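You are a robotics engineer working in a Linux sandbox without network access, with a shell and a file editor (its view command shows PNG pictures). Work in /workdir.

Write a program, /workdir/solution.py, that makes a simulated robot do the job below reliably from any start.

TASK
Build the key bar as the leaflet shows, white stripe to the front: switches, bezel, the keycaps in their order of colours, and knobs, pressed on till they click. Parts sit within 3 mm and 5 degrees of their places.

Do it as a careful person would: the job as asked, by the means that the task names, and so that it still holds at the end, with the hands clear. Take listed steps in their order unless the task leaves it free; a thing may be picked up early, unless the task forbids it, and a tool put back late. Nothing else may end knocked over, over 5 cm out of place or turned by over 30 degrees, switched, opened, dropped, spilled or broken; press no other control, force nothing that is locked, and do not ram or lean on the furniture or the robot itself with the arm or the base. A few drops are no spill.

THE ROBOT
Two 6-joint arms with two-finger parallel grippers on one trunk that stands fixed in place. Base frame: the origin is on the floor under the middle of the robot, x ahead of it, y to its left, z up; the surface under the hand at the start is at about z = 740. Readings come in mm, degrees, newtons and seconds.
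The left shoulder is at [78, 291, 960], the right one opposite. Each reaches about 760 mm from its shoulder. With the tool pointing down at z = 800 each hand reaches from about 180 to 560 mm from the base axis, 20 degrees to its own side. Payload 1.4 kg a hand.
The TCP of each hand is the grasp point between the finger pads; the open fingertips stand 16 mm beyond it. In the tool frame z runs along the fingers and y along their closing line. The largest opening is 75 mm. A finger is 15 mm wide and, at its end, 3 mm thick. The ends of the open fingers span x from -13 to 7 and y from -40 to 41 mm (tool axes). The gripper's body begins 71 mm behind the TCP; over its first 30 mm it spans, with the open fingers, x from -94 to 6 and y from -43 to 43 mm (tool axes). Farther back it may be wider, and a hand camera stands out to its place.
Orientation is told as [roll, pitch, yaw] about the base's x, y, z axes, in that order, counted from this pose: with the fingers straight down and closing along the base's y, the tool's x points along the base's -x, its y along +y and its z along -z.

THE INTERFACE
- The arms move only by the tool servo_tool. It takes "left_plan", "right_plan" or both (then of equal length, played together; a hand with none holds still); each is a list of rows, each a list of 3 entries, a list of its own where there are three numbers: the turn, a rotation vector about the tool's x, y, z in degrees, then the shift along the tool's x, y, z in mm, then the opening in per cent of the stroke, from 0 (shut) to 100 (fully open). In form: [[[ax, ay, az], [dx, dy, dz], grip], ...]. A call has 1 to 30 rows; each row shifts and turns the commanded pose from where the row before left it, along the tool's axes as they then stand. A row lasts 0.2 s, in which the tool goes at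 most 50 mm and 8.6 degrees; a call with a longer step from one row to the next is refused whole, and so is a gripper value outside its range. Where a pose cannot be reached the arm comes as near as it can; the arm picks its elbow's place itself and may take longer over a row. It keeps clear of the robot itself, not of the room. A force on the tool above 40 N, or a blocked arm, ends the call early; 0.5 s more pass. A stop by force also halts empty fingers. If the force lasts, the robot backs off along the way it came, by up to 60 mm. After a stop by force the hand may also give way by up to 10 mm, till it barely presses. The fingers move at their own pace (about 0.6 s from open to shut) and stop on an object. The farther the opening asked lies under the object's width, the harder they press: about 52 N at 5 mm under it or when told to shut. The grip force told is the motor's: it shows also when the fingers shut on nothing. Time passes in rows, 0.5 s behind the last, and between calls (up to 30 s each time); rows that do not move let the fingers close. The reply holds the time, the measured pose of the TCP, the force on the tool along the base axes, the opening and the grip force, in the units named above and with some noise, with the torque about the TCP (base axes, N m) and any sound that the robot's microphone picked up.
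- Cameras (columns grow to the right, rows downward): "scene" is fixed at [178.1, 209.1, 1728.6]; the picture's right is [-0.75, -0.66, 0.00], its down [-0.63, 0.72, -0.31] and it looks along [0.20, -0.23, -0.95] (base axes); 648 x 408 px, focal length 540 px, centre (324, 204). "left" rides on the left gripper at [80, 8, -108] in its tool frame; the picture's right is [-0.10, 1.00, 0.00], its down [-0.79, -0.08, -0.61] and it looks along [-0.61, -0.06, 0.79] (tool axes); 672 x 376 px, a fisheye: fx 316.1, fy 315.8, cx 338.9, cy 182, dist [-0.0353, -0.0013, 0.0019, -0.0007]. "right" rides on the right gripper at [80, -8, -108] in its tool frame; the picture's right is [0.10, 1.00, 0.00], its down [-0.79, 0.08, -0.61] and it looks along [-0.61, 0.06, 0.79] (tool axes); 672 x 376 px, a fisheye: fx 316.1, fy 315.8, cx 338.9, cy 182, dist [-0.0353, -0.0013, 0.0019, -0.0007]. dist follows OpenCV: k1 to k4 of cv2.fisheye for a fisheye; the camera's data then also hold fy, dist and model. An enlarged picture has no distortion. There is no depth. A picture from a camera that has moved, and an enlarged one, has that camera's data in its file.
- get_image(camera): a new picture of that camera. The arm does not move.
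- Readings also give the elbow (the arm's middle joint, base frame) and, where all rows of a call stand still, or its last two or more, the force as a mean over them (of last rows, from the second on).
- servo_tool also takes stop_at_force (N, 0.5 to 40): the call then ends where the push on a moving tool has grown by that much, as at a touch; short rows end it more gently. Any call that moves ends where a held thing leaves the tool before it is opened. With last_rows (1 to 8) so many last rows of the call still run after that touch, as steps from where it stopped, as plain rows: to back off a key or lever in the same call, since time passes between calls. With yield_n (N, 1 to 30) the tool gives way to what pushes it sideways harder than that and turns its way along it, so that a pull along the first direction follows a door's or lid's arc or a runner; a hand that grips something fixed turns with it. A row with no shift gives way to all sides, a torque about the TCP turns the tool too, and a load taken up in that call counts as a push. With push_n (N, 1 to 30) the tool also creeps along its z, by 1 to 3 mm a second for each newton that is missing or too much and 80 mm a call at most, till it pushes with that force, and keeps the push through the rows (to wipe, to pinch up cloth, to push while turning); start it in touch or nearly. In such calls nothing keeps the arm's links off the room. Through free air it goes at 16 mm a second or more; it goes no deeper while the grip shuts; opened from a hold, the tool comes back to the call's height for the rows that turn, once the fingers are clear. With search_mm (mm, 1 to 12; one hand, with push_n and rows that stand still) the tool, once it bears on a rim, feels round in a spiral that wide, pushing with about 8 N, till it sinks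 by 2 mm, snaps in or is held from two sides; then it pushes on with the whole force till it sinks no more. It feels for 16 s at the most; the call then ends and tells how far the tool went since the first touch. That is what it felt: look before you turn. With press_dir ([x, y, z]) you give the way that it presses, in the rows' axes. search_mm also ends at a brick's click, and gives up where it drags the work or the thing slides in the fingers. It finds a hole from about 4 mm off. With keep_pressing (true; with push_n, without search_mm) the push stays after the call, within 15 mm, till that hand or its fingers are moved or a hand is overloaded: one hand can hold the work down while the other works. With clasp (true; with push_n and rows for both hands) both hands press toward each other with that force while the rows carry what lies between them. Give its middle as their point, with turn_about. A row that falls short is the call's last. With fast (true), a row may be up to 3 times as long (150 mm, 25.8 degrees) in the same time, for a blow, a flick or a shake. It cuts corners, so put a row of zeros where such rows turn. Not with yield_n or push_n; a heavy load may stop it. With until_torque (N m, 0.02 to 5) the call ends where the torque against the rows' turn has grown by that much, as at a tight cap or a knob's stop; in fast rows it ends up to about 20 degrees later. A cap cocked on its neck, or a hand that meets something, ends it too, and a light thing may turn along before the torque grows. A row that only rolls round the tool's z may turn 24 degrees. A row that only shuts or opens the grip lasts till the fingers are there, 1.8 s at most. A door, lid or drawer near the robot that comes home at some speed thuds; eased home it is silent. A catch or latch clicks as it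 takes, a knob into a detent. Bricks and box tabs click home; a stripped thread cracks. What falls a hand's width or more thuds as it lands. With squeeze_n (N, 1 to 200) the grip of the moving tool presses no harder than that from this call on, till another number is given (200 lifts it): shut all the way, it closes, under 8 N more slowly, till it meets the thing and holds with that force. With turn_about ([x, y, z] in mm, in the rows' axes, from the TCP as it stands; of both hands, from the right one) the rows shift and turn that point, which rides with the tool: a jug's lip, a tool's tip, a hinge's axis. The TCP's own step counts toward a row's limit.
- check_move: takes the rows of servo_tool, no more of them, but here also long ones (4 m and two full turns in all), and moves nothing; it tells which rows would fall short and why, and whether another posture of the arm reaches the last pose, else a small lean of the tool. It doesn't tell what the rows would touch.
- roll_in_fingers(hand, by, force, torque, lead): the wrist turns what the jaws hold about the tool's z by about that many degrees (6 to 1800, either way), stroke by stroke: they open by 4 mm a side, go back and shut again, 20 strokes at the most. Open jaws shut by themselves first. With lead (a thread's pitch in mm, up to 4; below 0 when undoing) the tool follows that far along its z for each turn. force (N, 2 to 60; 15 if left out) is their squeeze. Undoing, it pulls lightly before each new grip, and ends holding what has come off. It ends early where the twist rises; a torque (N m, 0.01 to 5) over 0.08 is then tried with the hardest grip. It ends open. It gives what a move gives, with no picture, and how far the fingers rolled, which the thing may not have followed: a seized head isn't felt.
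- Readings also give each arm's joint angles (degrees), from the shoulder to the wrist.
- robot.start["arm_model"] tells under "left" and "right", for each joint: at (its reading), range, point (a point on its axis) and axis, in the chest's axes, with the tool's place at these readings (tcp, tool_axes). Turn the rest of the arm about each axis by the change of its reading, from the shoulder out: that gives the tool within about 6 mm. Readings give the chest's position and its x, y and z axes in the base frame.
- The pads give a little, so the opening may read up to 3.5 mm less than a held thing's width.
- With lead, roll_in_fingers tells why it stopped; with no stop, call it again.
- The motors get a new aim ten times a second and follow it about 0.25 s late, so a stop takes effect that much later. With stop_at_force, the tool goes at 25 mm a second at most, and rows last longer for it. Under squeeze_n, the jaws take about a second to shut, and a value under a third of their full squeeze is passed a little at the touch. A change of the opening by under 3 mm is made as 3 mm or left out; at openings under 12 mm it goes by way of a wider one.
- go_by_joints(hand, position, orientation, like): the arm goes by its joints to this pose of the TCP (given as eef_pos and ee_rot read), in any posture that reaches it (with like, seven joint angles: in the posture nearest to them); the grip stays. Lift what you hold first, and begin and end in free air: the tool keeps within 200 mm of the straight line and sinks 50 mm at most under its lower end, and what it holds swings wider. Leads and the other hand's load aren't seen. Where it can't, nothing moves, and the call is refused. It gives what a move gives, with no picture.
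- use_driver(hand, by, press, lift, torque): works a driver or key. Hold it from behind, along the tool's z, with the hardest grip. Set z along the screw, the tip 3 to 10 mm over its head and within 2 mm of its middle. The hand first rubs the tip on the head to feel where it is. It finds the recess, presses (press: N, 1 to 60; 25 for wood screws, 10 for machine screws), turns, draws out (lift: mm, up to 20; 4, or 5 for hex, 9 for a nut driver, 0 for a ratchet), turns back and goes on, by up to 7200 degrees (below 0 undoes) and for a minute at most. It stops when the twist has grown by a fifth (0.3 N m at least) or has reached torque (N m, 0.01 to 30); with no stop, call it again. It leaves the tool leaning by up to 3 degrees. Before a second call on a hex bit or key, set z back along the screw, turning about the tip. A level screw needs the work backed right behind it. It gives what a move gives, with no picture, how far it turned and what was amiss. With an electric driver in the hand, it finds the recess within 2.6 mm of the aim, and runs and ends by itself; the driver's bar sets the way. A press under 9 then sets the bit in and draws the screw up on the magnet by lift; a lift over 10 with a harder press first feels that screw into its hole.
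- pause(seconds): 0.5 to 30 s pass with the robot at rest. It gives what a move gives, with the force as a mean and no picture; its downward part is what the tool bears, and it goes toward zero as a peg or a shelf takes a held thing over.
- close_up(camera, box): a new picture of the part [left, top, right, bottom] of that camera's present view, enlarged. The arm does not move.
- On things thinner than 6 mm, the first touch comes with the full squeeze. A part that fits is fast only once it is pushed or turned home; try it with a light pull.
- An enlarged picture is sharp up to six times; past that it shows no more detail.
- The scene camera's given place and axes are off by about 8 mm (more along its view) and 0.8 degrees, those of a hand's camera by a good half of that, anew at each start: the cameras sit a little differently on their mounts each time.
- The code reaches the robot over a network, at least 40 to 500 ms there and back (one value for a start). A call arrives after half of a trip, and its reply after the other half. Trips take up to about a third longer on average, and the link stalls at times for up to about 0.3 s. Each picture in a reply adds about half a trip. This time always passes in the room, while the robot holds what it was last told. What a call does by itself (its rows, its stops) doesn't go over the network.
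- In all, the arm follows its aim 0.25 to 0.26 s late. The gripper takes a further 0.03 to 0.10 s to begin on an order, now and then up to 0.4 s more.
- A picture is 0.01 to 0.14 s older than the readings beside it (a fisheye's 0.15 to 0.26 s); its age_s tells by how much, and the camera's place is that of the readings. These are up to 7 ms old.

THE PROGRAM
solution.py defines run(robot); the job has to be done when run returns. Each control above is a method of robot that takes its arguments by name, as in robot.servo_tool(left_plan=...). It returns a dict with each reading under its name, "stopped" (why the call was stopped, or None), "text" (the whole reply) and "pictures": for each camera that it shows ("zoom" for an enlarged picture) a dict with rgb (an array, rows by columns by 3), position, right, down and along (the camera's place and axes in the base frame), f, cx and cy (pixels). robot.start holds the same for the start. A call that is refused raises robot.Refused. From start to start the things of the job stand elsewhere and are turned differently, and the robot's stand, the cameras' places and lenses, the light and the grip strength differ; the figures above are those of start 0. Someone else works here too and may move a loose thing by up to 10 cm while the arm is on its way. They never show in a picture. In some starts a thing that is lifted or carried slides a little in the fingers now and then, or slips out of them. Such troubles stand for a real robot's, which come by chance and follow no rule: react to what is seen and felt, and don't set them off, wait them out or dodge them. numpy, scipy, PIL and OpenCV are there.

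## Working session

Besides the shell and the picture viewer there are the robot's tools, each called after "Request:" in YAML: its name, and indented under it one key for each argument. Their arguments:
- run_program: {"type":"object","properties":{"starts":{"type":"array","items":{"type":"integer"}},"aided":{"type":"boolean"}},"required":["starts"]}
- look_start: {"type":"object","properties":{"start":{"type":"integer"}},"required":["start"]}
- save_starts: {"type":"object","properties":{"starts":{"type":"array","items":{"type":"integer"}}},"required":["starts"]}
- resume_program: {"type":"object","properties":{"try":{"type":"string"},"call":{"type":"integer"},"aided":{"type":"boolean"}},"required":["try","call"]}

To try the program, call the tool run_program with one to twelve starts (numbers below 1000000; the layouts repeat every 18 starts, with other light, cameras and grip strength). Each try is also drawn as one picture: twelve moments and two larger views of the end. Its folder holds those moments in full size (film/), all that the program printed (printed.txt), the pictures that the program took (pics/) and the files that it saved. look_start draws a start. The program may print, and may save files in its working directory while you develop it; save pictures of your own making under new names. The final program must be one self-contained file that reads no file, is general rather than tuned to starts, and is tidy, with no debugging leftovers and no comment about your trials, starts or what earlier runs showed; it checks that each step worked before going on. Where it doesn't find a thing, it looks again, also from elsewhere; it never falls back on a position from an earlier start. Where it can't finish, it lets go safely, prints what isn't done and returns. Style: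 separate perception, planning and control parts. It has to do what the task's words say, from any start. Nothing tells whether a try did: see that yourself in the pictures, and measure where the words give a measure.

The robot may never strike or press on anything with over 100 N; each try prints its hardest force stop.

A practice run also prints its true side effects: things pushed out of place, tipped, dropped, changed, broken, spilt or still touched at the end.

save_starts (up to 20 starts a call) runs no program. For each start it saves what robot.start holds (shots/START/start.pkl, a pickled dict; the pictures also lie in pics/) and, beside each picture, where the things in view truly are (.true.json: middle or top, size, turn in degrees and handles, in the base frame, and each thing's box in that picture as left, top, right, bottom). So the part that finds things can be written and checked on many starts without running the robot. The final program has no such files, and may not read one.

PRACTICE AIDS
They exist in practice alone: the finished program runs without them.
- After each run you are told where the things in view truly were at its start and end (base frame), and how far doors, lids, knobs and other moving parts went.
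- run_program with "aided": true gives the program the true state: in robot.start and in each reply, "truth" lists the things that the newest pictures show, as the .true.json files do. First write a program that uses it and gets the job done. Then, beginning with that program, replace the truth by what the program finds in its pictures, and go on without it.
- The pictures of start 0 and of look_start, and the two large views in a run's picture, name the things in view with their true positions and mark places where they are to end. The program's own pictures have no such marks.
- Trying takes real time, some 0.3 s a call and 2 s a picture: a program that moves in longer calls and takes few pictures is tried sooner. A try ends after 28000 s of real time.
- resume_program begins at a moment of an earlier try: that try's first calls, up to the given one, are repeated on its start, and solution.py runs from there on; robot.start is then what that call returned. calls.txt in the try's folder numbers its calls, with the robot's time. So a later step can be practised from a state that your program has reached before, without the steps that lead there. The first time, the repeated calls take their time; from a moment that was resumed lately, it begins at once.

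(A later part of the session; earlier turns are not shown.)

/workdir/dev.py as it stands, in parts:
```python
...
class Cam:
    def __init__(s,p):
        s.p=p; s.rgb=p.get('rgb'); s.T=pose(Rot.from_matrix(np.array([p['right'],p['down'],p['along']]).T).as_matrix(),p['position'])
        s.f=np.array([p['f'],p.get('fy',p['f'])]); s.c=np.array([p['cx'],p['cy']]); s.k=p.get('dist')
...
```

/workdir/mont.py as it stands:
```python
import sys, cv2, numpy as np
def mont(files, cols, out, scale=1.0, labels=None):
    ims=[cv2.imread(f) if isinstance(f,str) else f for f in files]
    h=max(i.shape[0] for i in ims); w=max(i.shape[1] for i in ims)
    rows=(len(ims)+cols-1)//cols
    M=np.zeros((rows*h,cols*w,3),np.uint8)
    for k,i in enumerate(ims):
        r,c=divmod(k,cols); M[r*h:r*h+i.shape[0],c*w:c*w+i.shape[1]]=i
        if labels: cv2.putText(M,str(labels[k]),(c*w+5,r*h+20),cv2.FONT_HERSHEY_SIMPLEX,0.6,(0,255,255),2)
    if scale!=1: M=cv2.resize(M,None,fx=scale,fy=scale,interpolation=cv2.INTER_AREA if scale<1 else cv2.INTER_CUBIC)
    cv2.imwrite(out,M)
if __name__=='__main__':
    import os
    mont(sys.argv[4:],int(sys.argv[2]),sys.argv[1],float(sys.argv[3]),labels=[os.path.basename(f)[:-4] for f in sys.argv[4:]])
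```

View /workdir/view/a.png

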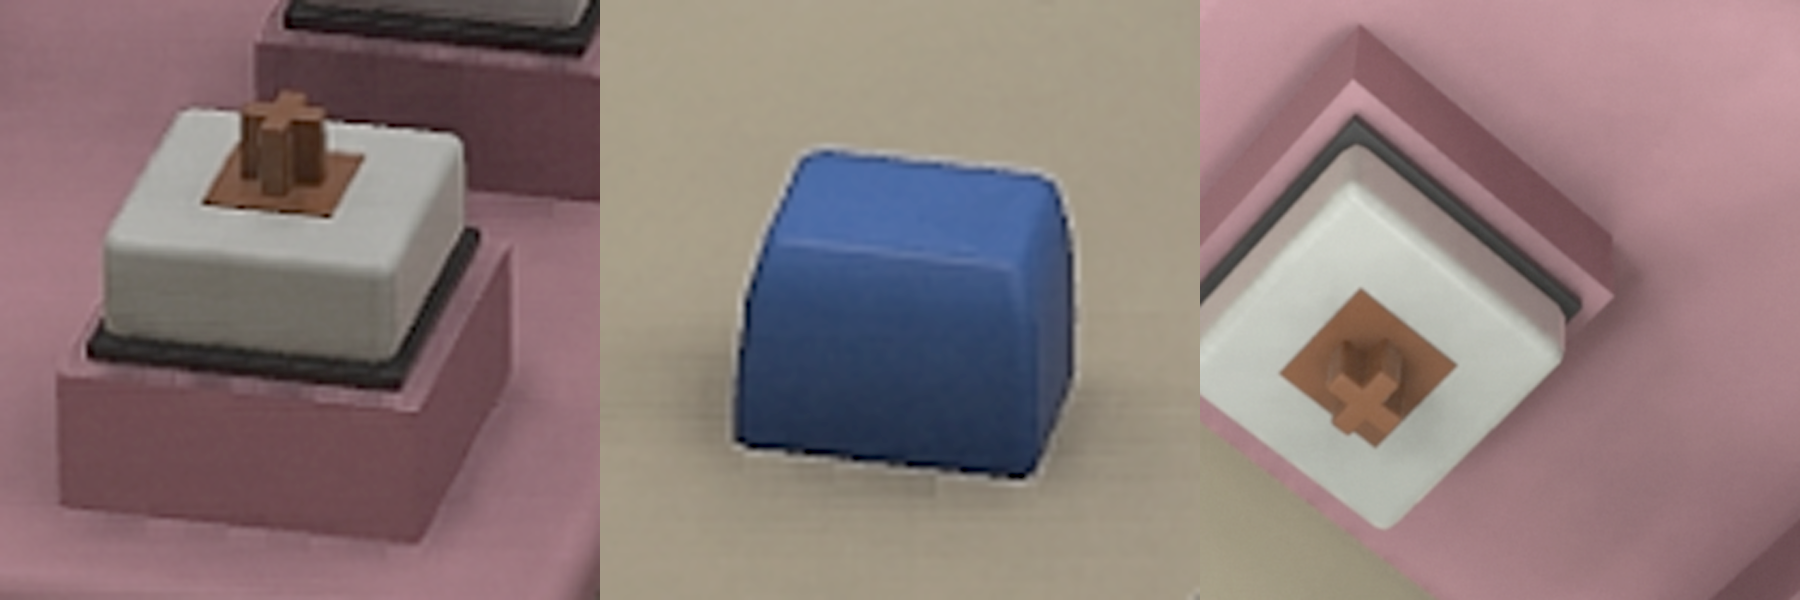

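```bash
cd /workdir; mkdir -p src; cat > src/a_geometry.py <<'E'
import itertools
from dataclasses import dataclass, field

import cv2
import numpy as np
from scipy.spatial import ConvexHull
from scipy.spatial.transform import Rotation

# ======================================================================================
# Geometry (mm and degrees; a pose is a 4 x 4 matrix)
# ======================================================================================

UP = np.array([0.0, 0.0, 1.0])
POINTING_DOWN = np.diag([-1.0, 1.0, -1.0, 1.0])


def rotation(vector):
    """The rotation matrix of a rotation vector."""
    return cv2.Rodrigues(np.radians(np.asarray(vector, float)))[0]


def rotation_vector(matrix):
    return Rotation.from_matrix(matrix[:3, :3]).as_rotvec(degrees=True)


def make_pose(position=(0, 0, 0), turn=(0, 0, 0)):
    """A pose from a position and a rotation vector or matrix."""
    pose = np.eye(4)
    pose[:3, :3] = turn if np.ndim(turn) == 2 else rotation(turn)
    pose[:3, 3] = position
    return pose


def shift(x=0.0, y=0.0, z=0.0):
    return make_pose((x, y, z))


def turn(x=0.0, y=0.0, z=0.0):
    return make_pose(turn=(x, y, z))


def inverse(pose):
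    return make_pose(-pose[:3, :3].T @ pose[:3, 3], pose[:3, :3].T)


def carry(pose, points):
    """Points of the pose's own frame, told in the outer frame."""
    return np.asarray(points, float) @ pose[:3, :3].T + pose[:3, 3]


def difference(first, second):
    """Shift and turn from the first pose to the second, in the first one's axes."""
    step = inverse(first) @ second
    return np.r_[step[:3, 3], rotation_vector(step)]


def nudged(pose, step):
    return pose @ make_pose(step[:3], step[3:])


def between(first, second, share):
    """The pose that lies this share of the way from the first to the second."""
    return nudged(first, difference(first, second) * share)


def heading(pose):
    return float(np.degrees(np.arctan2(pose[1, 0], pose[0, 0])))


def angle_between(first, second):
    cosine = np.dot(first, second) / (np.linalg.norm(first) * np.linalg.norm(second))
    return float(np.degrees(np.arccos(np.clip(cosine, -1, 1))))


def wrapped(angle, period=360.0):
    return (angle + period / 2) % period - period / 2


def norm(vector):
    return float(np.linalg.norm(vector))

E
cat > src/c_vision.py <<'E'

# ======================================================================================
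# Perception: pictures, and fitting a shape's edges to them
# ======================================================================================

class Picture:
    """One picture with its camera; `pose` is the camera's place in the base frame."""

    def __init__(self, data, pose=None):
        self.rgb = data["rgb"]
        self.focal = np.array([data["f"], data.get("fy", data["f"])], float)
        self.centre = np.array([data["cx"], data["cy"]], float)
        self.distortion = data.get("dist")
        axes = Rotation.from_matrix(np.array([data["right"], data["down"], data["along"]]).T)
        self.pose = make_pose(data["position"], axes.as_matrix()) if pose is None else pose
        self.size = np.array(self.rgb.shape[1::-1])
        self._colours = {}

    def colours(self, blur=0.6):
        """The picture in Lab, smoothed and brought to a standard brightness."""
        blur = round(2 ** (round(2 * np.log2(max(blur, 0.6))) / 2), 2)
        if blur not in self._colours:
            gain = np.clip(190 / np.percentile(self.rgb[::4, ::4].max(2), 85), 0.9, 1.8)
            scaled = np.minimum(self.rgb * np.float32(gain / 255), 1)
            self._colours[blur] = cv2.GaussianBlur(cv2.cvtColor(scaled, cv2.COLOR_RGB2Lab), (0, 0), blur)
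        return self._colours[blur]

    def _bend(self, angle):
        k = self.distortion
        return angle * (1 + k[0] * angle ** 2 + k[1] * angle ** 4 + k[2] * angle ** 6 + k[3] * angle ** 8)

    def project(self, points):
        local = (np.asarray(points, float) - self.pose[:3, 3]) @ self.pose[:3, :3]
        if self.distortion is None:
            return local[..., :2] / np.maximum(local[..., 2:], 1.0) * self.focal + self.centre
        radius = np.maximum(np.hypot(local[..., 0], local[..., 1]), 1e-9)
        bent = self._bend(np.minimum(np.arctan2(radius, local[..., 2]), 1.6))
        return local[..., :2] * (bent / radius)[..., None] * self.focal + self.centre

    def rays(self, pixels):
        flat = (np.asarray(pixels, float) - self.centre) / self.focal
        if self.distortion is None:
            local = np.concatenate([flat, np.ones_like(flat[..., :1])], -1)
        else:
            bent = np.maximum(np.linalg.norm(flat, axis=-1, keepdims=True), 1e-9)
            angle = bent.copy()
            for _ in range(6):
                angle += bent - self._bend(angle)
            local = np.concatenate([flat / bent * np.sin(angle), np.cos(angle)], -1)
        return local @ self.pose[:3, :3].T

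    def on_level(self, pixels, height):
        """Where the pixels' rays meet the level plane at that height."""
        rays = self.rays(pixels)
        return self.pose[:3, 3] + rays * ((height - self.pose[2, 3]) / np.minimum(rays[..., 2:], -1e-3))

    def scale_at(self, point):
        """Pixels per millimetre at that point."""
        offset = np.asarray(point) - self.pose[:3, 3]
        depth = offset @ self.pose[:3, 2] if self.distortion is None else norm(offset)
        return self.focal[0] / max(depth, 30.0)

    def contains(self, pixels, margin=3):
        inside = ((pixels > margin) & (pixels < self.size - margin)).all(-1)
        if self.distortion is not None:
            inside &= np.linalg.norm(pixels - self.centre, axis=-1) < 315 - margin
        return inside


def sample(image, pixels):
    """Bilinear values at a two-dimensional array of pixel positions."""
    grid = (pixels - 0.5).astype(np.float32)
    return cv2.remap(image, grid[..., 0], grid[..., 1], cv2.INTER_LINEAR, borderMode=cv2.BORDER_REPLICATE)


def hidden_by(planes, eye, points, margin):
    """Which points a convex solid, grown by the margin, hides from the eye."""
    start = planes[:, :3] @ eye + planes[:, 3] - margin
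    rate = (points - eye) @ planes[:, :3].T
    cross = -start / np.where(np.abs(rate) < 1e-9, 1e-9, rate)
    enter = np.where(rate < 0, cross, -np.inf).max(1)
    leave = np.where(rate >= 0, cross, np.inf).min(1)
    return (enter < leave) & (enter < 1) & (leave > 0)


def unhidden(picture, points, blockers):
    """Which points (base frame) none of the blockers, pairs of shape and pose, hides."""
    free = np.ones(len(points), bool)
    for shape, pose in blockers:
        back = inverse(pose)
        eye, local = carry(back, picture.pose[:3, 3]), carry(back, points)
        for planes in shape.solids:
            free &= ~hidden_by(planes, eye, local, 0.4)
    return free


@dataclass
class EdgePoints:
    points: np.ndarray
    tangents: np.ndarray
    cues: np.ndarray

    def __len__(self):
        return len(self.points)

    def in_picture(self, picture, pose):
        """Pixel positions and outward normals."""
        pixels = picture.project(carry(pose, self.points))
        along = picture.project(carry(pose, self.points + 0.01 * self.tangents)) - pixels
        along /= np.linalg.norm(along, axis=1, keepdims=True) + 1e-12
        return pixels, np.c_[-along[:, 1], along[:, 0]]


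def visible_edges(picture, shape, pose, blockers=(), most=700):
    """Evenly spaced points on those edges of the shape that the picture should show."""
    eye = carry(inverse(pose), picture.pose[:3, 3])
    starts, ends, cues = shape.edges_seen_from(eye)
    first, last = picture.project(carry(pose, starts)), picture.project(carry(pose, ends))
    marks = np.r_[0, np.cumsum(np.minimum(np.linalg.norm(last - first, axis=1), 900))]
    spacing = max(1.5, marks[-1] / most)
    spots = np.arange(spacing / 2, marks[-1], spacing)
    index = np.searchsorted(marks, spots) - 1
    spans = (ends - starts)[index]
    points = starts[index] + spans * ((spots - marks[index]) / np.diff(marks)[index])[:, None]
    placed = carry(pose, points)
    keep = picture.contains(picture.project(placed)) & unhidden(picture, placed, blockers)
    for planes in shape.solids:
        keep &= ~hidden_by(planes, eye, points, -0.25)
    tangents = spans / np.linalg.norm(spans, axis=1, keepdims=True)
    return EdgePoints(points[keep], tangents[keep], cues[index][keep])


def response(change, cues):
    """How strongly a change of colour agrees with the cue; a cue of zero takes any change."""
    return np.where(cues.any(-1), (change * cues).sum(-1), 0.7 * np.linalg.norm(change, axis=-1))


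def find_edges(picture, pixels, normals, cues, reach):
    """The offset along each normal to the best edge within reach (pixels), and its strength."""
    step = max(0.5, reach / 10)
    image = picture.colours(step)
    offsets = np.arange(-np.ceil(reach / step) - 3, np.ceil(reach / step) + 4) * step
    line = pixels[:, None] + offsets[None, :, None] * normals[:, None]
    aside = np.c_[normals[:, 1], -normals[:, 0]][:, None] * 2 * step
    profile = (sample(image, line - aside) + sample(image, line) + sample(image, line + aside)) / 3
    strength = response(profile[:, 4:] - profile[:, :-4], cues[:, None])
    before, here, after = strength[:, :-2], strength[:, 1:-1], strength[:, 2:]
    offsets = offsets[3:-3]
    merit = np.sqrt(np.maximum(here, 0)) * np.exp(-0.5 * (offsets / reach) ** 2)
    merit *= (here >= before) & (here >= after)
    best = (np.arange(len(pixels)), merit.argmax(1))
    curve = np.minimum(before[best] - 2 * here[best] + after[best], -1e-6)
    fine = np.clip(0.5 * (before[best] - after[best]) / curve, -0.5, 0.5)
    return offsets[best[1]] + fine * step, np.where(merit[best] > 0, here[best], 0)


@dataclass
class Fit:
    """A fitted pose, the share of the expected edges that were found, and their length in mm."""
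    pose: np.ndarray
    support: float = 0.0
    length: float = 0.0
    spread: np.ndarray = field(default_factory=lambda: np.full(6, np.inf))


WEAKEST_EDGE = 1.5


def fit_shape(picture, shape, guess, sigma, blockers=(), reach=2.0, start=None):
    """Moves the shape till its edges lie on the picture's.

    sigma tells how far each of the guess's six coordinates may be off, and reach how far (mm)
    the edges are sought at first.
    """
    pose = guess if start is None else start
    prior = 1 / np.asarray(sigma, float) ** 2
    scale = picture.scale_at(pose[:3, 3])
    ranges = [max(reach * scale, 3.0)]
    while ranges[-1] > 3.0:
        ranges.append(max(ranges[-1] * 0.6, 3.0))
    for pixels_off in ranges + [3.0]:
        edges = visible_edges(picture, shape, pose, blockers)
        if len(edges) < 12:
            return Fit(pose)
        pixels, normals = edges.in_picture(picture, pose)
        offsets, strength = find_edges(picture, pixels, normals, edges.cues, pixels_off)
        found = pixels + offsets[:, None] * normals
        trust = np.clip(strength / WEAKEST_EDGE - 1, 0, 1) * 12 / len(edges) / (pixels_off / 10) ** 2
        for width in (0.6, 0.4, 0.25, 0.2):
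            pixels = picture.project(carry(pose, edges.points))
            error = ((pixels - found) * normals).sum(1)
            moved = [picture.project(carry(nudged(pose, 0.01 * axis), edges.points)) for axis in np.eye(6)]
            slopes = ((np.array(moved) - pixels) * normals).sum(2) / 0.01
            weighted = slopes * (trust / (1 + (error / (width * pixels_off)) ** 2))
            information = weighted @ slopes.T + np.diag(prior)
            pose = nudged(pose, -np.linalg.solve(information, weighted @ error + prior * difference(guess, pose)))
    agrees = (np.abs(error) < max(1.0, 0.2 * scale)) & (strength > WEAKEST_EDGE)
    gaps = np.linalg.norm(np.diff(edges.points, axis=0), axis=1)
    return Fit(pose, float(agrees.mean()), float(agrees.sum() * np.median(gaps)),
               np.sqrt(np.diag(np.linalg.inv(information))))


def promising_poses(picture, shape, guess, blockers, radius, turns, count):
    """The best few of a grid of poses, shifted in the guess's own plane and turned about its z."""
    scale = picture.scale_at(guess[:3, 3])
    step = max(radius / 7, 1.5 / scale)
    line = np.arange(-np.round(radius / step), np.round(radius / step) + 1) * step
    shifts = np.array([(x, y, 0.0) for x in line for y in line])
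    image = picture.colours(0.5 * step * scale)
    ranked = []
    for angle in turns:
        pose = guess @ turn(z=angle)
        edges = visible_edges(picture, shape, pose, blockers, most=220)
        if len(edges) < 8:
            continue
        across = edges.in_picture(picture, pose)[1] * max(0.7 * step * scale, 1.0)
        moves = shifts @ guess[:3, :3].T
        pixels = picture.project(carry(pose, edges.points)[None] + moves[:, None])
        change = sample(image, pixels + across) - sample(image, pixels - across)
        scores = (np.tanh(response(change, edges.cues[None]) / 8) * picture.contains(pixels)).mean(1)
        ranked += [(scores[i], angle, moves[i]) for i in np.argsort(-scores)[:25]]
    chosen = []
    for _, angle, move in sorted(ranked, key=lambda entry: -entry[0]):
        if all(norm(move - other) > 2.5 * step or abs(angle - was) > 16 for was, other in chosen):
            chosen.append((angle, move))
    return [shift(*move) @ guess @ turn(z=angle) for angle, move in chosen[:count]], step


def search_shape(picture, shape, guess, sigma, blockers=(), radius=8.0, turns=(0,), count=3):
    """Fits the shape from the most promising poses round the guess and keeps the best fit."""
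    starts, step = promising_poses(picture, shape, guess, blockers, radius, turns, count)
    fits = [fit_shape(picture, shape, start, sigma, blockers, max(2.0, 1.5 * step)) for start in starts]
    return max(fits, key=lambda fit: fit.support * fit.length ** 0.5, default=Fit(guess))

E
cat > src/b_shapes.py <<'E'

# ======================================================================================
# The kit: shapes of the parts and of the gripper
# ======================================================================================

class Shape:
    """Edges to look for, each with a cue (the change of Lab colour from inside to outside),
    and convex solids that hide what lies behind them."""

    def __init__(self):
        self.lines, self.bodies, self.solids = [], [], []

    def add_line(self, points, cue, closed=True, facing=None):
        """A line of fixed edges; with facing, it shows only from that side."""
        points = np.asarray(points, float)
        starts, ends = (points, np.roll(points, -1, 0)) if closed else (points[:-1], points[1:])
        self.lines.append((starts, ends, unit(cue), facing))
        return self

    def add_body(self, vertices, cue=None, solid=True):
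        """A convex body; with a cue, its outline against the background is looked for."""
        vertices = np.vstack(vertices)
        if cue is not None:
            self.bodies.append((vertices, unit(cue)))
        if solid:
            self.solids.append(np.unique(ConvexHull(vertices).equations.round(3), axis=0))
        return self

    def add_shape(self, other, pose):
        axes = pose[:3, :3]
        self.lines += [(carry(pose, starts), carry(pose, ends), cue, None if facing is None else axes @ facing)
                       for starts, ends, cue, facing in other.lines]
        self.bodies += [(carry(pose, vertices), cue) for vertices, cue in other.bodies]
        self.solids += [planes @ inverse(pose) for planes in other.solids]
        return self

    def edges_seen_from(self, eye):
        edges = [(starts, ends, cue) for starts, ends, cue, facing in self.lines
                 if facing is None or (eye - starts[0]) @ facing > 0]
        for vertices, cue in self.bodies:
            along = unit(vertices.mean(0) - eye)
            right = unit(np.cross(along, np.eye(3)[np.argmin(np.abs(along))]))
            local = (vertices - eye) @ np.array([right, np.cross(along, right), along]).T
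            flat = (1000 * local[:, :2] / np.maximum(local[:, 2:], 1.0)).astype(np.float32)
            outline = vertices[cv2.convexHull(flat, clockwise=True, returnPoints=False)[:, 0]]
            edges.append((outline, np.roll(outline, -1, 0), cue))
        return (np.vstack([starts for starts, _, _ in edges]), np.vstack([ends for _, ends, _ in edges]),
                np.vstack([np.tile(cue, (len(starts), 1)) for starts, _, cue in edges]))


def unit(vector):
    return np.asarray(vector, float) / max(norm(vector), 1e-12)


def rectangle(length, width, z, x=0.0):
    return np.array([(x + a * length / 2, b * width / 2, z) for a, b in ((-1, -1), (1, -1), (1, 1), (-1, 1))])


def circle(radius, z, x=0.0, count=20):
    angles = np.arange(count) * 2 * np.pi / count
    return np.c_[x + radius * np.cos(angles), radius * np.sin(angles), np.full(count, z)]


def rounded_square(width, radius, z):
    angles = np.radians([quarter + angle for quarter in (0, 90, 180, 270) for angle in (0.01, 30, 60, 89.99)])
    arcs = np.c_[np.cos(angles), np.sin(angles)]
    return np.c_[np.sign(arcs) * (width / 2 - radius) + radius * arcs, np.full(len(arcs), z)]

E
cat > models0.py <<'E'
exec(open('/workdir/src/a_geometry.py').read()+open('/workdir/src/b_shapes.py').read().split('# <kit>')[0]+open('/workdir/src/c_vision.py').read())
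import pickle
from scipy.optimize import least_squares
from mont import mont
np.set_printoptions(precision=2,suppress=True,linewidth=170)
ANY=(0,0,0)
SW=dict(hw=14.4,hh=6.4,hr=0.9,fw=15.6,ft=1.0,bw=6.2,bz=0.1,sh=10.0,sw=4.0,dw=13.9,dh=5.0)
def mk_switch(p,low=False):
    s=Shape()
    s.add_body([rounded_square(p['hw'],p['hr'],p['ft']),rounded_square(p['hw'],p['hr'],p['hh']-0.7),rounded_square(p['hw']-0.4,p['hr']-0.2,p['hh']-0.2),rounded_square(p['hw']-1.4,p['hr']-0.6,p['hh'])],(-0.7,0.4,0.5))
    s.add_body([rectangle(p['fw'],p['fw'],0),rectangle(p['fw'],p['fw'],p['ft'])],(1,0,0))
    s.add_line(rectangle(p['bw'],p['bw'],p['hh']+p['bz']),(0.7,-0.5,-0.5),facing=UP)
    s.add_body([rectangle(a,b,z) for a,b in ((p['sw'],1.2),(1.2,p['sw'])) for z in (p['hh'],p['sh'])])
    if low: s.add_body([rectangle(p['dw'],p['dw'],0),rectangle(p['dw'],p['dw'],-p['dh'])],(1,0,0))
    return s
CAP=dict(w0=18,r0=1.5,z1=5,w1=17.4,z2=9,w2=16.2,z3=12,w3=14.8,r3=2,h=12.8,w4=13)
CUES=dict(red=(0.1,-1,-0.4),orange=(0,-0.7,-0.7),yellow=(-0.1,0,-1),green=(0.1,1,-0.3),blue=(0.1,-0.2,1),white=(-0.35,0.3,1))
def mk_cap(p,col='yellow'):
    return Shape().add_body([rounded_square(p['w0'],p['r0'],0),rounded_square(p['w1'],p['r0'],p['z1']),rounded_square(p['w2'],(p['r0']+p['r3'])/2,p['z2']),rounded_square(p['w3'],p['r3'],p['z3']),rounded_square(p['w4'],p['r3']*0.7,p['h'])],CUES[col])
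KN=dict(r=10.9,h=16.5,rt=10.4,ht=17)
def mk_knob(p):
    s=Shape().add_body([circle(p['r'],0,count=40),circle(p['r'],p['h'],count=40)],(1,0,0.3))
    return s.add_line(circle(p['rt'],p['ht'],count=40),(-1,0,0),facing=UP)
CS=dict(W=48,H=21,pitch=19.05,hole=14.4,sx=80,sr=2.9,sh=16)
def mk_case(p):
    s=Shape().add_line(rectangle(204,p['W'],0),(0,0,1))
    for i in range(6): s.add_line(rectangle(p['hole'],p['hole'],0,(i-2.5)*p['pitch']),(0.7,0.6,-0.4))
    for x in (-p['sx'],p['sx']): s.add_body([circle(p['sr'],0,x),circle(p['sr'],p['sh']-0.8,x),circle(p['sr']-0.8,p['sh'],x)],ANY)
    return s
BZ=dict(L=204,W=48,T=6,sl=117,sw=21,hx=80,hr=3.5)
def mk_bezel(p):
    s=Shape().add_body([rectangle(p['L'],p['W'],0),rectangle(p['L'],p['W'],p['T'])],(0.3,-1,-0.2),solid=False)
    s.add_line(rectangle(p['sl'],p['sw'],p['T']),ANY)
    for x in (-p['hx'],p['hx']): s.add_line(circle(p['hr'],p['T'],x),(0.8,0.3,0.4))
    return s
def mk_fingers(w):
    s=Shape()
    for sg in (-1,1):
        def side(P):
            P=np.array(P,float); P[:,1]=sg*(P[:,1]+w/2); return P
        line=side([(-36.1,0,-20),(-4,0,16),(7,0,16),(7,2.4,16.25),(7,3,15),(7,7.65,-11),(7,15.6,-30)])
        s.add_line(line[::-1] if sg>0 else line,(1,0,0),closed=False)
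        s.add_body([side([(-4,0,16),(7,0,16),(7,3,16),(-4,3,16),(7,0,-11),(7,7.65,-11),(-28,0,-11),(-28,7.65,-11)])])
        s.add_body([side([(7,0,-11),(7,7.65,-11),(-28,0,-11),(-28,7.65,-11),(7,0,-56),(7,27,-56),(-85,0,-45),(-85,27,-56)])])
    s.add_body([rectangle(105,150,-56,-45),rectangle(105,150,-140,-45)])
    return s
def load(f):
    d=pickle.load(open(f+'.pkl','rb')); c=Picture(d['p']); c.d=d; return c
def loadpng(f):
    import json
    d=json.load(open(f+'.json')); d['rgb']=cv2.imread(f+'.png')[...,::-1].copy(); return Picture(d)
def draw(pic,items,k=1,crop=None,bl=()):
    im=cv2.resize(pic.rgb[...,::-1],None,fx=k,fy=k,interpolation=cv2.INTER_CUBIC); U=[]
    for shape,pose in items:
        e=visible_edges(pic,shape,pose,bl,most=250 if crop else 700); u=e.in_picture(pic,pose)[0]*k; U.append(u)
        for p in u: cv2.circle(im,(int(p[0]*16-8),int(p[1]*16-8)),12,(255,0,255),-1,cv2.LINE_AA,4)
    if crop:
        U=np.vstack(U); c=(U.min(0)+U.max(0))/2; h=(U.max(0)-U.min(0)).max()*0.65
        im=cv2.resize(cv2.getRectSubPix(im,(int(2*h),int(2*h)),tuple(c)),(crop,crop),interpolation=cv2.INTER_AREA)
    return im
def bundle(views,par,free,sig=1.0):
    """views: list of [pic,mk,pose,sigma,guess,blockers]"""
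    for it in range(3):
        data=[]
        for v in views:
            pic,mk,pose,sigma,guess,bl=v; sh=mk(par); f=fit_shape(pic,sh,guess,sigma,bl,reach=0.6,start=pose); v[2]=pose=f.pose
            e=visible_edges(pic,sh,pose,bl,most=300); u,n=e.in_picture(pic,pose); o,g=find_edges(pic,u,n,e.cues,max(3,0.6*pic.scale_at(pose[:3,3]))); ok=g>2
            data.append(((u+o[:,None]*n)[ok],n[ok]))
        nf=len(free); x0=np.r_[[par[k] for k in free],np.zeros(6*len(views))]
        def res1(j,p,x):
            pic,mk,pose,sigma,guess,bl=views[j]; v,n=data[j]; P=nudged(pose,x)
            A,B,_=cache(mk,p).edges_seen_from(carry(inverse(P),pic.pose[:3,3])); a,b=pic.project(carry(P,A)),pic.project(carry(P,B)); e=b-a; L=np.linalg.norm(e,axis=1)+1e-9; m=np.c_[-e[:,1],e[:,0]]/L[:,None]
            w=v[:,None]-a[None]; t=np.clip((w*e).sum(2)/L**2,0,1); D=np.linalg.norm(w-t[...,None]*e,axis=2)+50*((n@m.T)<0.7); i=D.argmin(1); r=np.arange(len(v))
            d=(w[r,i]*m[i]).sum(1); d=np.sign(d)*np.sqrt(0.36*np.log1p(d*d/0.36))
            return np.r_[d*np.sqrt(12/len(v))/0.3,difference(guess,P)/sigma]
        memo={}
        def cache(mk,p):
            k=(id(mk),tuple(p.values()))
            if k not in memo: memo[k]=mk(p)
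            return memo[k]
        def f(x):
            p={**par,**dict(zip(free,x[:nf]))}
            return np.concatenate([res1(j,p,x[nf+6*j:nf+6*j+6]) for j in range(len(views))]+[(x[:nf]-x0[:nf])/sig])
        n_=[len(d[0])+6 for d in data]; sp=np.zeros((sum(n_)+nf,len(x0)),int); sp[:,:nf]=1; o=0
        for j,k in enumerate(n_): sp[o:o+k,nf+6*j:nf+6*j+6]=1; o+=k
        r=least_squares(f,x0,max_nfev=12,jac_sparsity=sp,diff_step=None)
        par={**par,**dict(zip(free,r.x[:nf].round(2).tolist()))}
        for j,v in enumerate(views): v[2]=nudged(v[2],r.x[nf+6*j:nf+6*j+6])
    return par
E
cat > t3.py <<'E'
from models0 import *
import time
D='runs/005_start4/'; S='runs/003_start4/pics/'
sig=[30,30,15,3,3,10]
def W(x,y,z,yaw): return make_pose((x,y,z),(0,0,yaw))
ims=[];views=[]
for i in range(4):
    c=load(D+f'case{i}_w'); g=W(445,63,761,-59); bl=[(mk_fingers(79),c.d['T']@shift(4,-6,-6))]
    t=time.time(); f=search_shape(c,mk_case(CS),g,sig,bl,radius=20,turns=(-6,-3,0,3,6)); print(f.support,f.length,difference(g,f.pose),f.spread,time.time()-t)
    views.append([c,mk_case,f.pose,np.array(sig),g,bl])
print(bundle(views,CS,['W','pitch','hole','sx','sr','sh']))
views=[]
c=load(D+'bz_w'); g=W(573,211,753,-99); bl=[(mk_fingers(79),c.d['T']@shift(4,-6,-6))]
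for c,bl in ((c,bl),(loadpng(S+'007_zoom'),[])):
    f=search_shape(c,mk_bezel(BZ),g,sig,bl,radius=25,turns=(-6,-3,0,3,6)); print(f.support,f.length,difference(g,f.pose),f.spread)
    views.append([c,mk_bezel,f.pose,np.array(sig),g,bl])
p=bundle(views,BZ,['W','T','sl','sw','hx','hr']); print(p)
mont([draw(v[0],[(v[1](p),v[2])],bl=v[5]) for v in views],2,'view/a.png')
E
python3 t3.py
```

```text
0.9476923076923077 821.4843172516503 [ 0.87 -7.89  5.04  1.27  0.67 -2.92] [0.09 0.07 0.21 0.43 0.19 0.07] 0.22995519638061523
0.9458204334365325 812.800708799231 [ 4.28 -5.38  5.05  0.82  0.63 -2.64] [0.08 0.07 0.13 0.24 0.11 0.06] 0.1291944980621338
0.9455882352941176 881.8930164549795 [-3.4  -8.07  6.25  0.29  0.61 -3.03] [0.07 0.05 0.16 0.52 0.13 0.05] 0.1404867172241211
0.9699646643109541 739.5597351051649 [ 7.74 -4.33  4.32  0.79  0.69 -3.02] [0.08 0.15 0.28 0.29 0.2  0.11] 0.13454151153564453
{'W': 48.16, 'H': 21, 'pitch': 19.1, 'hole': 14.33, 'sx': 80.22, 'sr': 2.96, 'sh': 17.02}
0.8077496274217586 646.1159376540677 [ 4.6  -5.53  3.56 -0.86  1.65 -2.52] [0.22 0.18 0.21 0.29 0.28 0.23]
0.9157142857142857 733.1991896846687 [18.41  9.76 -1.5   0.2  -0.39 -1.06] [2.15 3.14 1.46 0.17 0.19 0.42]
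{'L': 204, 'W': 47.71, 'T': 5.61, 'sl': 117.17, 'sw': 20.45, 'hx': 80.26, 'hr': 3.39}
```

View /workdir/view/a.png

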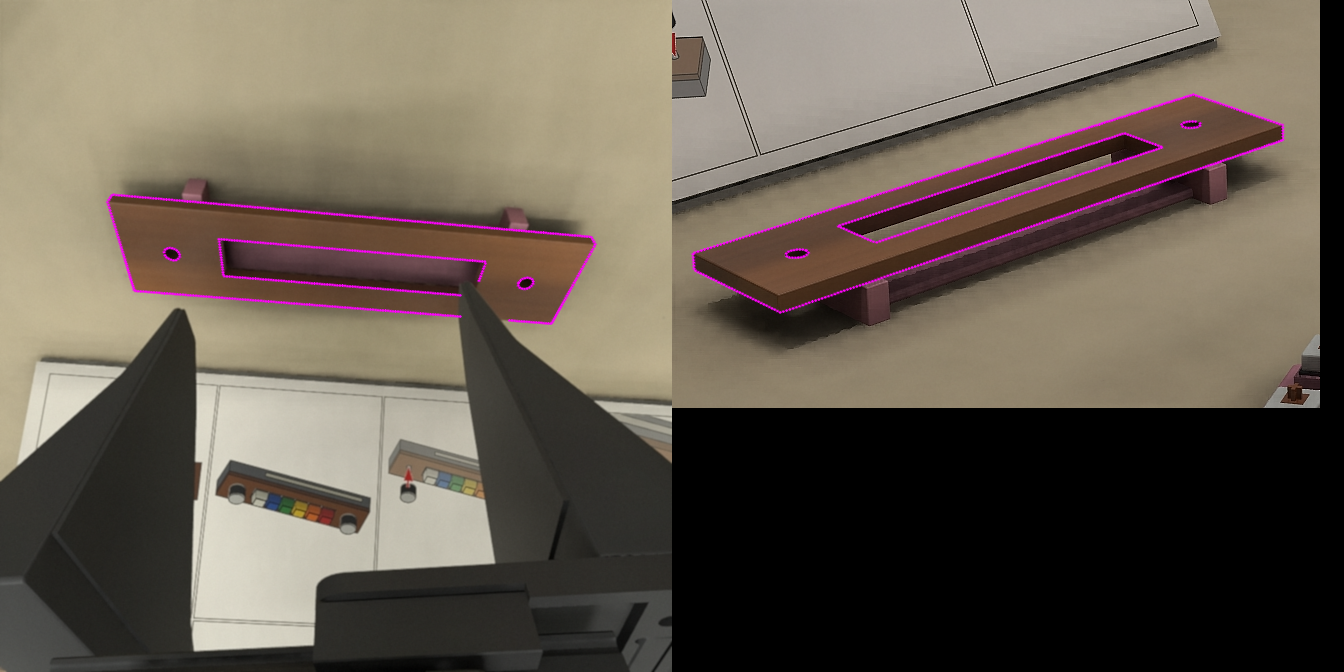

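```bash
cd /workdir
cat > t3.py <<'E'
from models0 import *
D='runs/005_start4/'; S='runs/003_start4/pics/'
def W(x,y,z,yaw): return make_pose((x,y,z),(0,0,yaw))
def tray(p):
    s=Shape(); one=mk_switch(p)
    for i in (-1,0,1):
        for j in (-.5,.5): s.add_shape(one,shift(36*i,38*j))
    return s
sig=np.array([30,30,15,2,2,10]); g=W(374.5,278.5,752,-69); views=[]; ims=[]
for c in (load(D+'sw0_z'),load(D+'sw1_z'),loadpng(S+'006_zoom')):
    f=search_shape(c,tray(SW),g@(shift(0,-6,5) if hasattr(c,'d') else shift(18,10)),sig,radius=14,turns=(-6,-3,0,3),count=5); print(f.support,f.length,difference(g,f.pose),f.spread)
    views.append([c,tray,f.pose,sig,g,[]])
p=bundle(views,SW,['hw','hh','hr','fw','ft','bw']); print(p)
ims+=[draw(v[0],[(v[1](p),v[2])])[:400,:450] for v in views[:1]]
def run(items,par,free):
    views=[]
    for c,mk,g in items:
        sig=np.array([30,30,15,1,1,10]) if hasattr(c,'d') else np.array([10,10,10,.5,.5,10])
        g=(shift(-7,0,5) if hasattr(c,'d') and 0 else np.eye(4))@g
        f=search_shape(c,mk(par),g,sig,radius=25,turns=(-6,0,6)); print(f.support,f.length,difference(g,f.pose),f.spread)
        views.append([c,mk,f.pose,sig,f.pose@np.eye(4),[]]); views[-1][4][:3,:3]=g[:3,:3]
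    p=bundle(views,par,free); print(p)
    return [draw(v[0],[(v[1](p),v[2])],k=2 if hasattr(v[0],'d') else 6,crop=400) for v in views]
mk={c:(lambda p,c=c:mk_cap(p,c)) for c in CUES}
s8=loadpng(S+'008_zoom')
ims+=run([(load(D+'yellow_z'),mk['yellow'],W(470,-93,740,-63)),(load(D+'white_z'),mk['white'],W(360,-117,740,-79)),(s8,mk['blue'],W(298,55,740,-164)),(loadpng(S+'005_zoom'),mk['yellow'],W(470,-93,740,-63)),(s8,mk['red'],W(481,-174,740,-81))],CAP,['r0','w1','w2','w3','r3','h','w4'])[:4]
ims+=run([(load(D+'knob_z'),mk_knob,W(571,-72,740,0)),(s8,mk_knob,W(571,-72,740,0))],KN,['h','rt','ht'])
mont(ims,4,'view/a.png')
E
python3 t3.py
```

```text
0.8842975206611571 271.89272875218967 [ 3.57 -4.29  6.51  0.17  1.43 -2.49] [0.02 0.1  0.16 0.15 0.17 0.06]
0.9292929292929293 266.5088693570423 [ 0.74 -6.36  6.7   0.04  1.27 -2.8 ] [0.06 0.06 0.17 0.11 0.15 0.04]
0.7777777777777778 455.60158525716014 [15.2  -1.27 -0.74  0.07 -0.38 -0.36] [1.26 0.36 0.63 0.11 0.09 0.09]
{'hw': 14.55, 'hh': 6.34, 'hr': 0.86, 'fw': 15.55, 'ft': 1.48, 'bw': 6.47, 'bz': 0.1, 'sh': 10.0, 'sw': 4.0, 'dw': 13.9, 'dh': 5.0}
0.9054820415879017 70.00827642087476 [-9.12 -4.15  5.71  0.46  0.39  0.94] [0.03 0.1  0.31 0.56 0.34 0.14]
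0.9009345794392524 70.81950248010133 [-9.42 -6.97  6.13  0.53  0.1   1.39] [0.01 0.07 0.19 0.47 0.46 0.17]
0.953125 65.07966563468928 [ 3.96 -1.46  6.78  0.21 -0.12 -1.13] [0.58 3.77 1.52 0.43 0.38 0.65]
0.9224806201550387 61.91308031212292 [-6.09 -7.39  8.41  0.34 -0.23  0.28] [4.51 0.13 1.44 0.38 0.41 0.53]
0.9895833333333334 70.39737300316628 [ 7.28 -5.65  5.06 -0.04 -0.21 -3.16] [5.56 2.17 1.79 0.42 0.43 1.19]
{'w0': 18, 'r0': 1.47, 'z1': 5, 'w1': 17.81, 'z2': 9, 'w2': 17.04, 'z3': 12, 'w3': 15.61, 'r3': 1.38, 'h': 12.85, 'w4': 14.07}
0.81 133.6493442986327 [-3.48  4.37 -0.37 -0.09 -0.56  0.37] [0.12 0.03 0.11 0.12 0.12 1.52]
0.8055555555555556 107.12555148464703 [  7.54 -26.92  -1.66  -0.56  -0.39   1.1 ] [2.61 5.8  2.03 0.39 0.39 4.16]
{'r': 10.9, 'h': 15.93, 'rt': 10.4, 'ht': 16.49}
```

View /workdir/view/a.png

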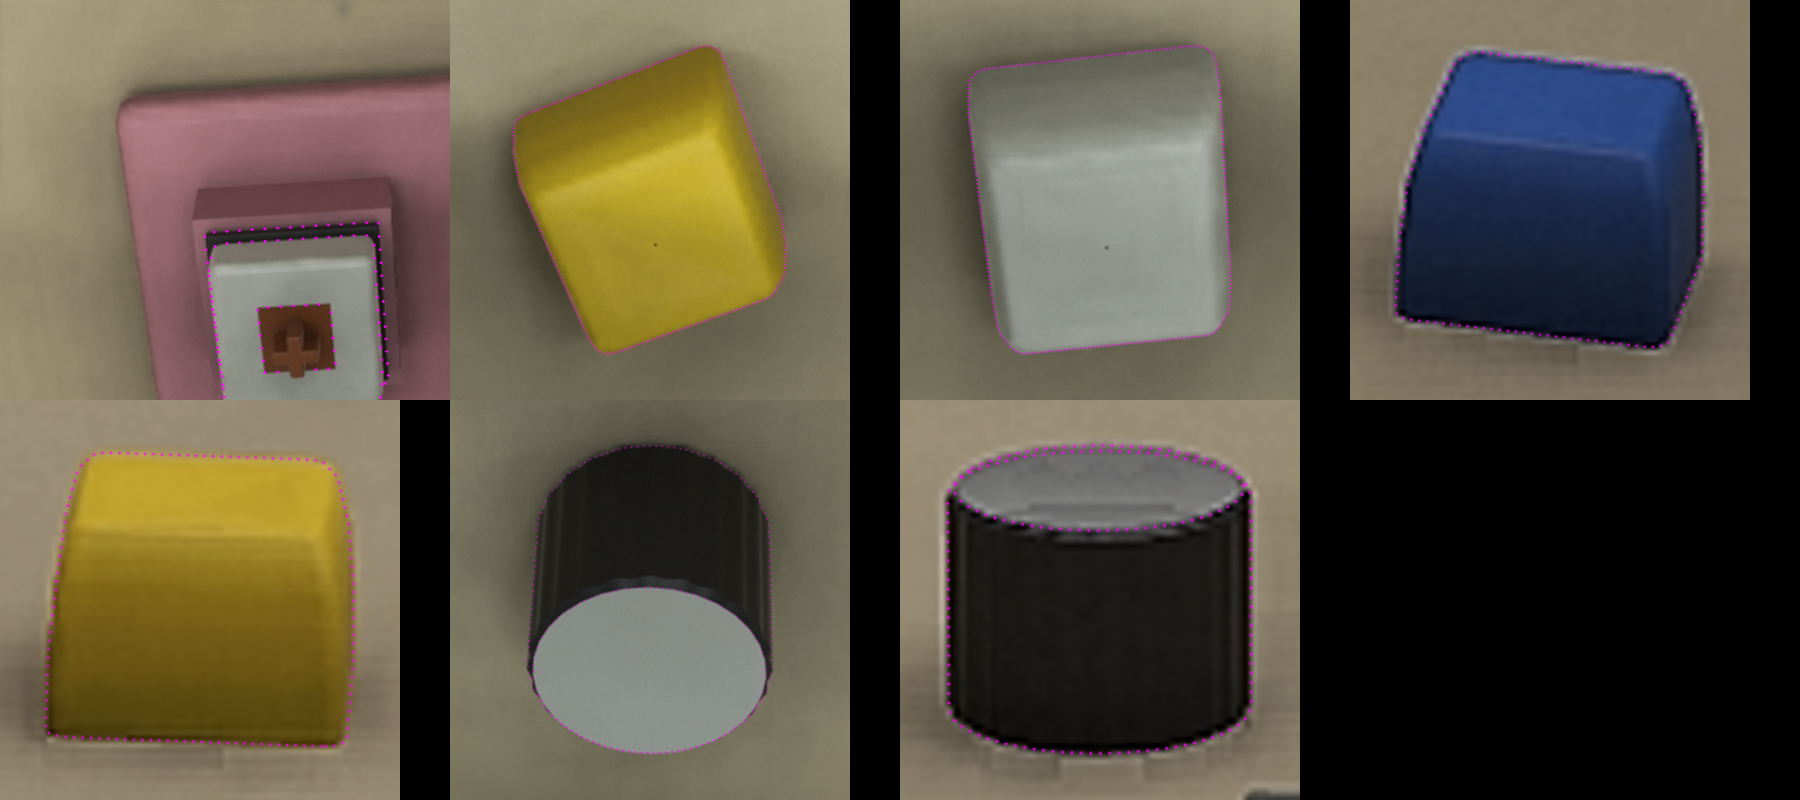

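```bash
cd /workdir
sed -i "s/^SW=.*/SW=dict(hw=14.55,hh=6.35,hr=0.86,fw=15.55,ft=1.45,bw=6.45,bz=0.1,sh=10.0,sw=4.0,dw=13.9,dh=5.0)/; s/^CAP=.*/CAP=dict(w0=18,r0=1.47,z1=5,w1=17.8,z2=9,w2=17.04,z3=12,w3=15.6,r3=1.4,h=12.85,w4=14.07)/; s/^KN=.*/KN=dict(r=10.9,h=15.95,rt=10.4,ht=16.5)/; s/^CS=.*/CS=dict(W=48.1,H=20,pitch=19.1,hole=14.33,sx=80.2,sr=2.96,sh=17)/; s/^BZ=.*/BZ=dict(L=204,W=48,T=6,sl=117.2,sw=20.5,hx=80.2,hr=3.4)/" models0.py
cat > t4.py <<'E'
from models0 import *
ims=[]
k=0.42
for s in range(18):
    st=pickle.load(open(f'shots/{s}/start.pkl','rb')); c=Picture(st['pictures']['scene'])
    r,cc=np.mgrid[0:int(700*k),0:int(1000*k)]; P=np.stack([880-r/k,520-cc/k,np.full(r.shape,740.)],-1)
    u=c.project(P); im=sample(c.rgb[...,::-1].copy(),u); im[~c.contains(u)]=0
    px=lambda x,y:(int((520-y)*k),int((880-x)*k))
    for y in (300,-300): cv2.circle(im,px(60,y),int(490*k),(255,255,0),1); cv2.circle(im,px(60,y),int(660*k),(0,0,255),1)
    for x in (300,400): cv2.line(im,px(x,20),px(x,-20),(0,255,0),1)
    ims.append(im)
mont(ims,5,'view/a.png',labels=list(range(18)))
E
python3 t4.py
```

```text
(no output)
```

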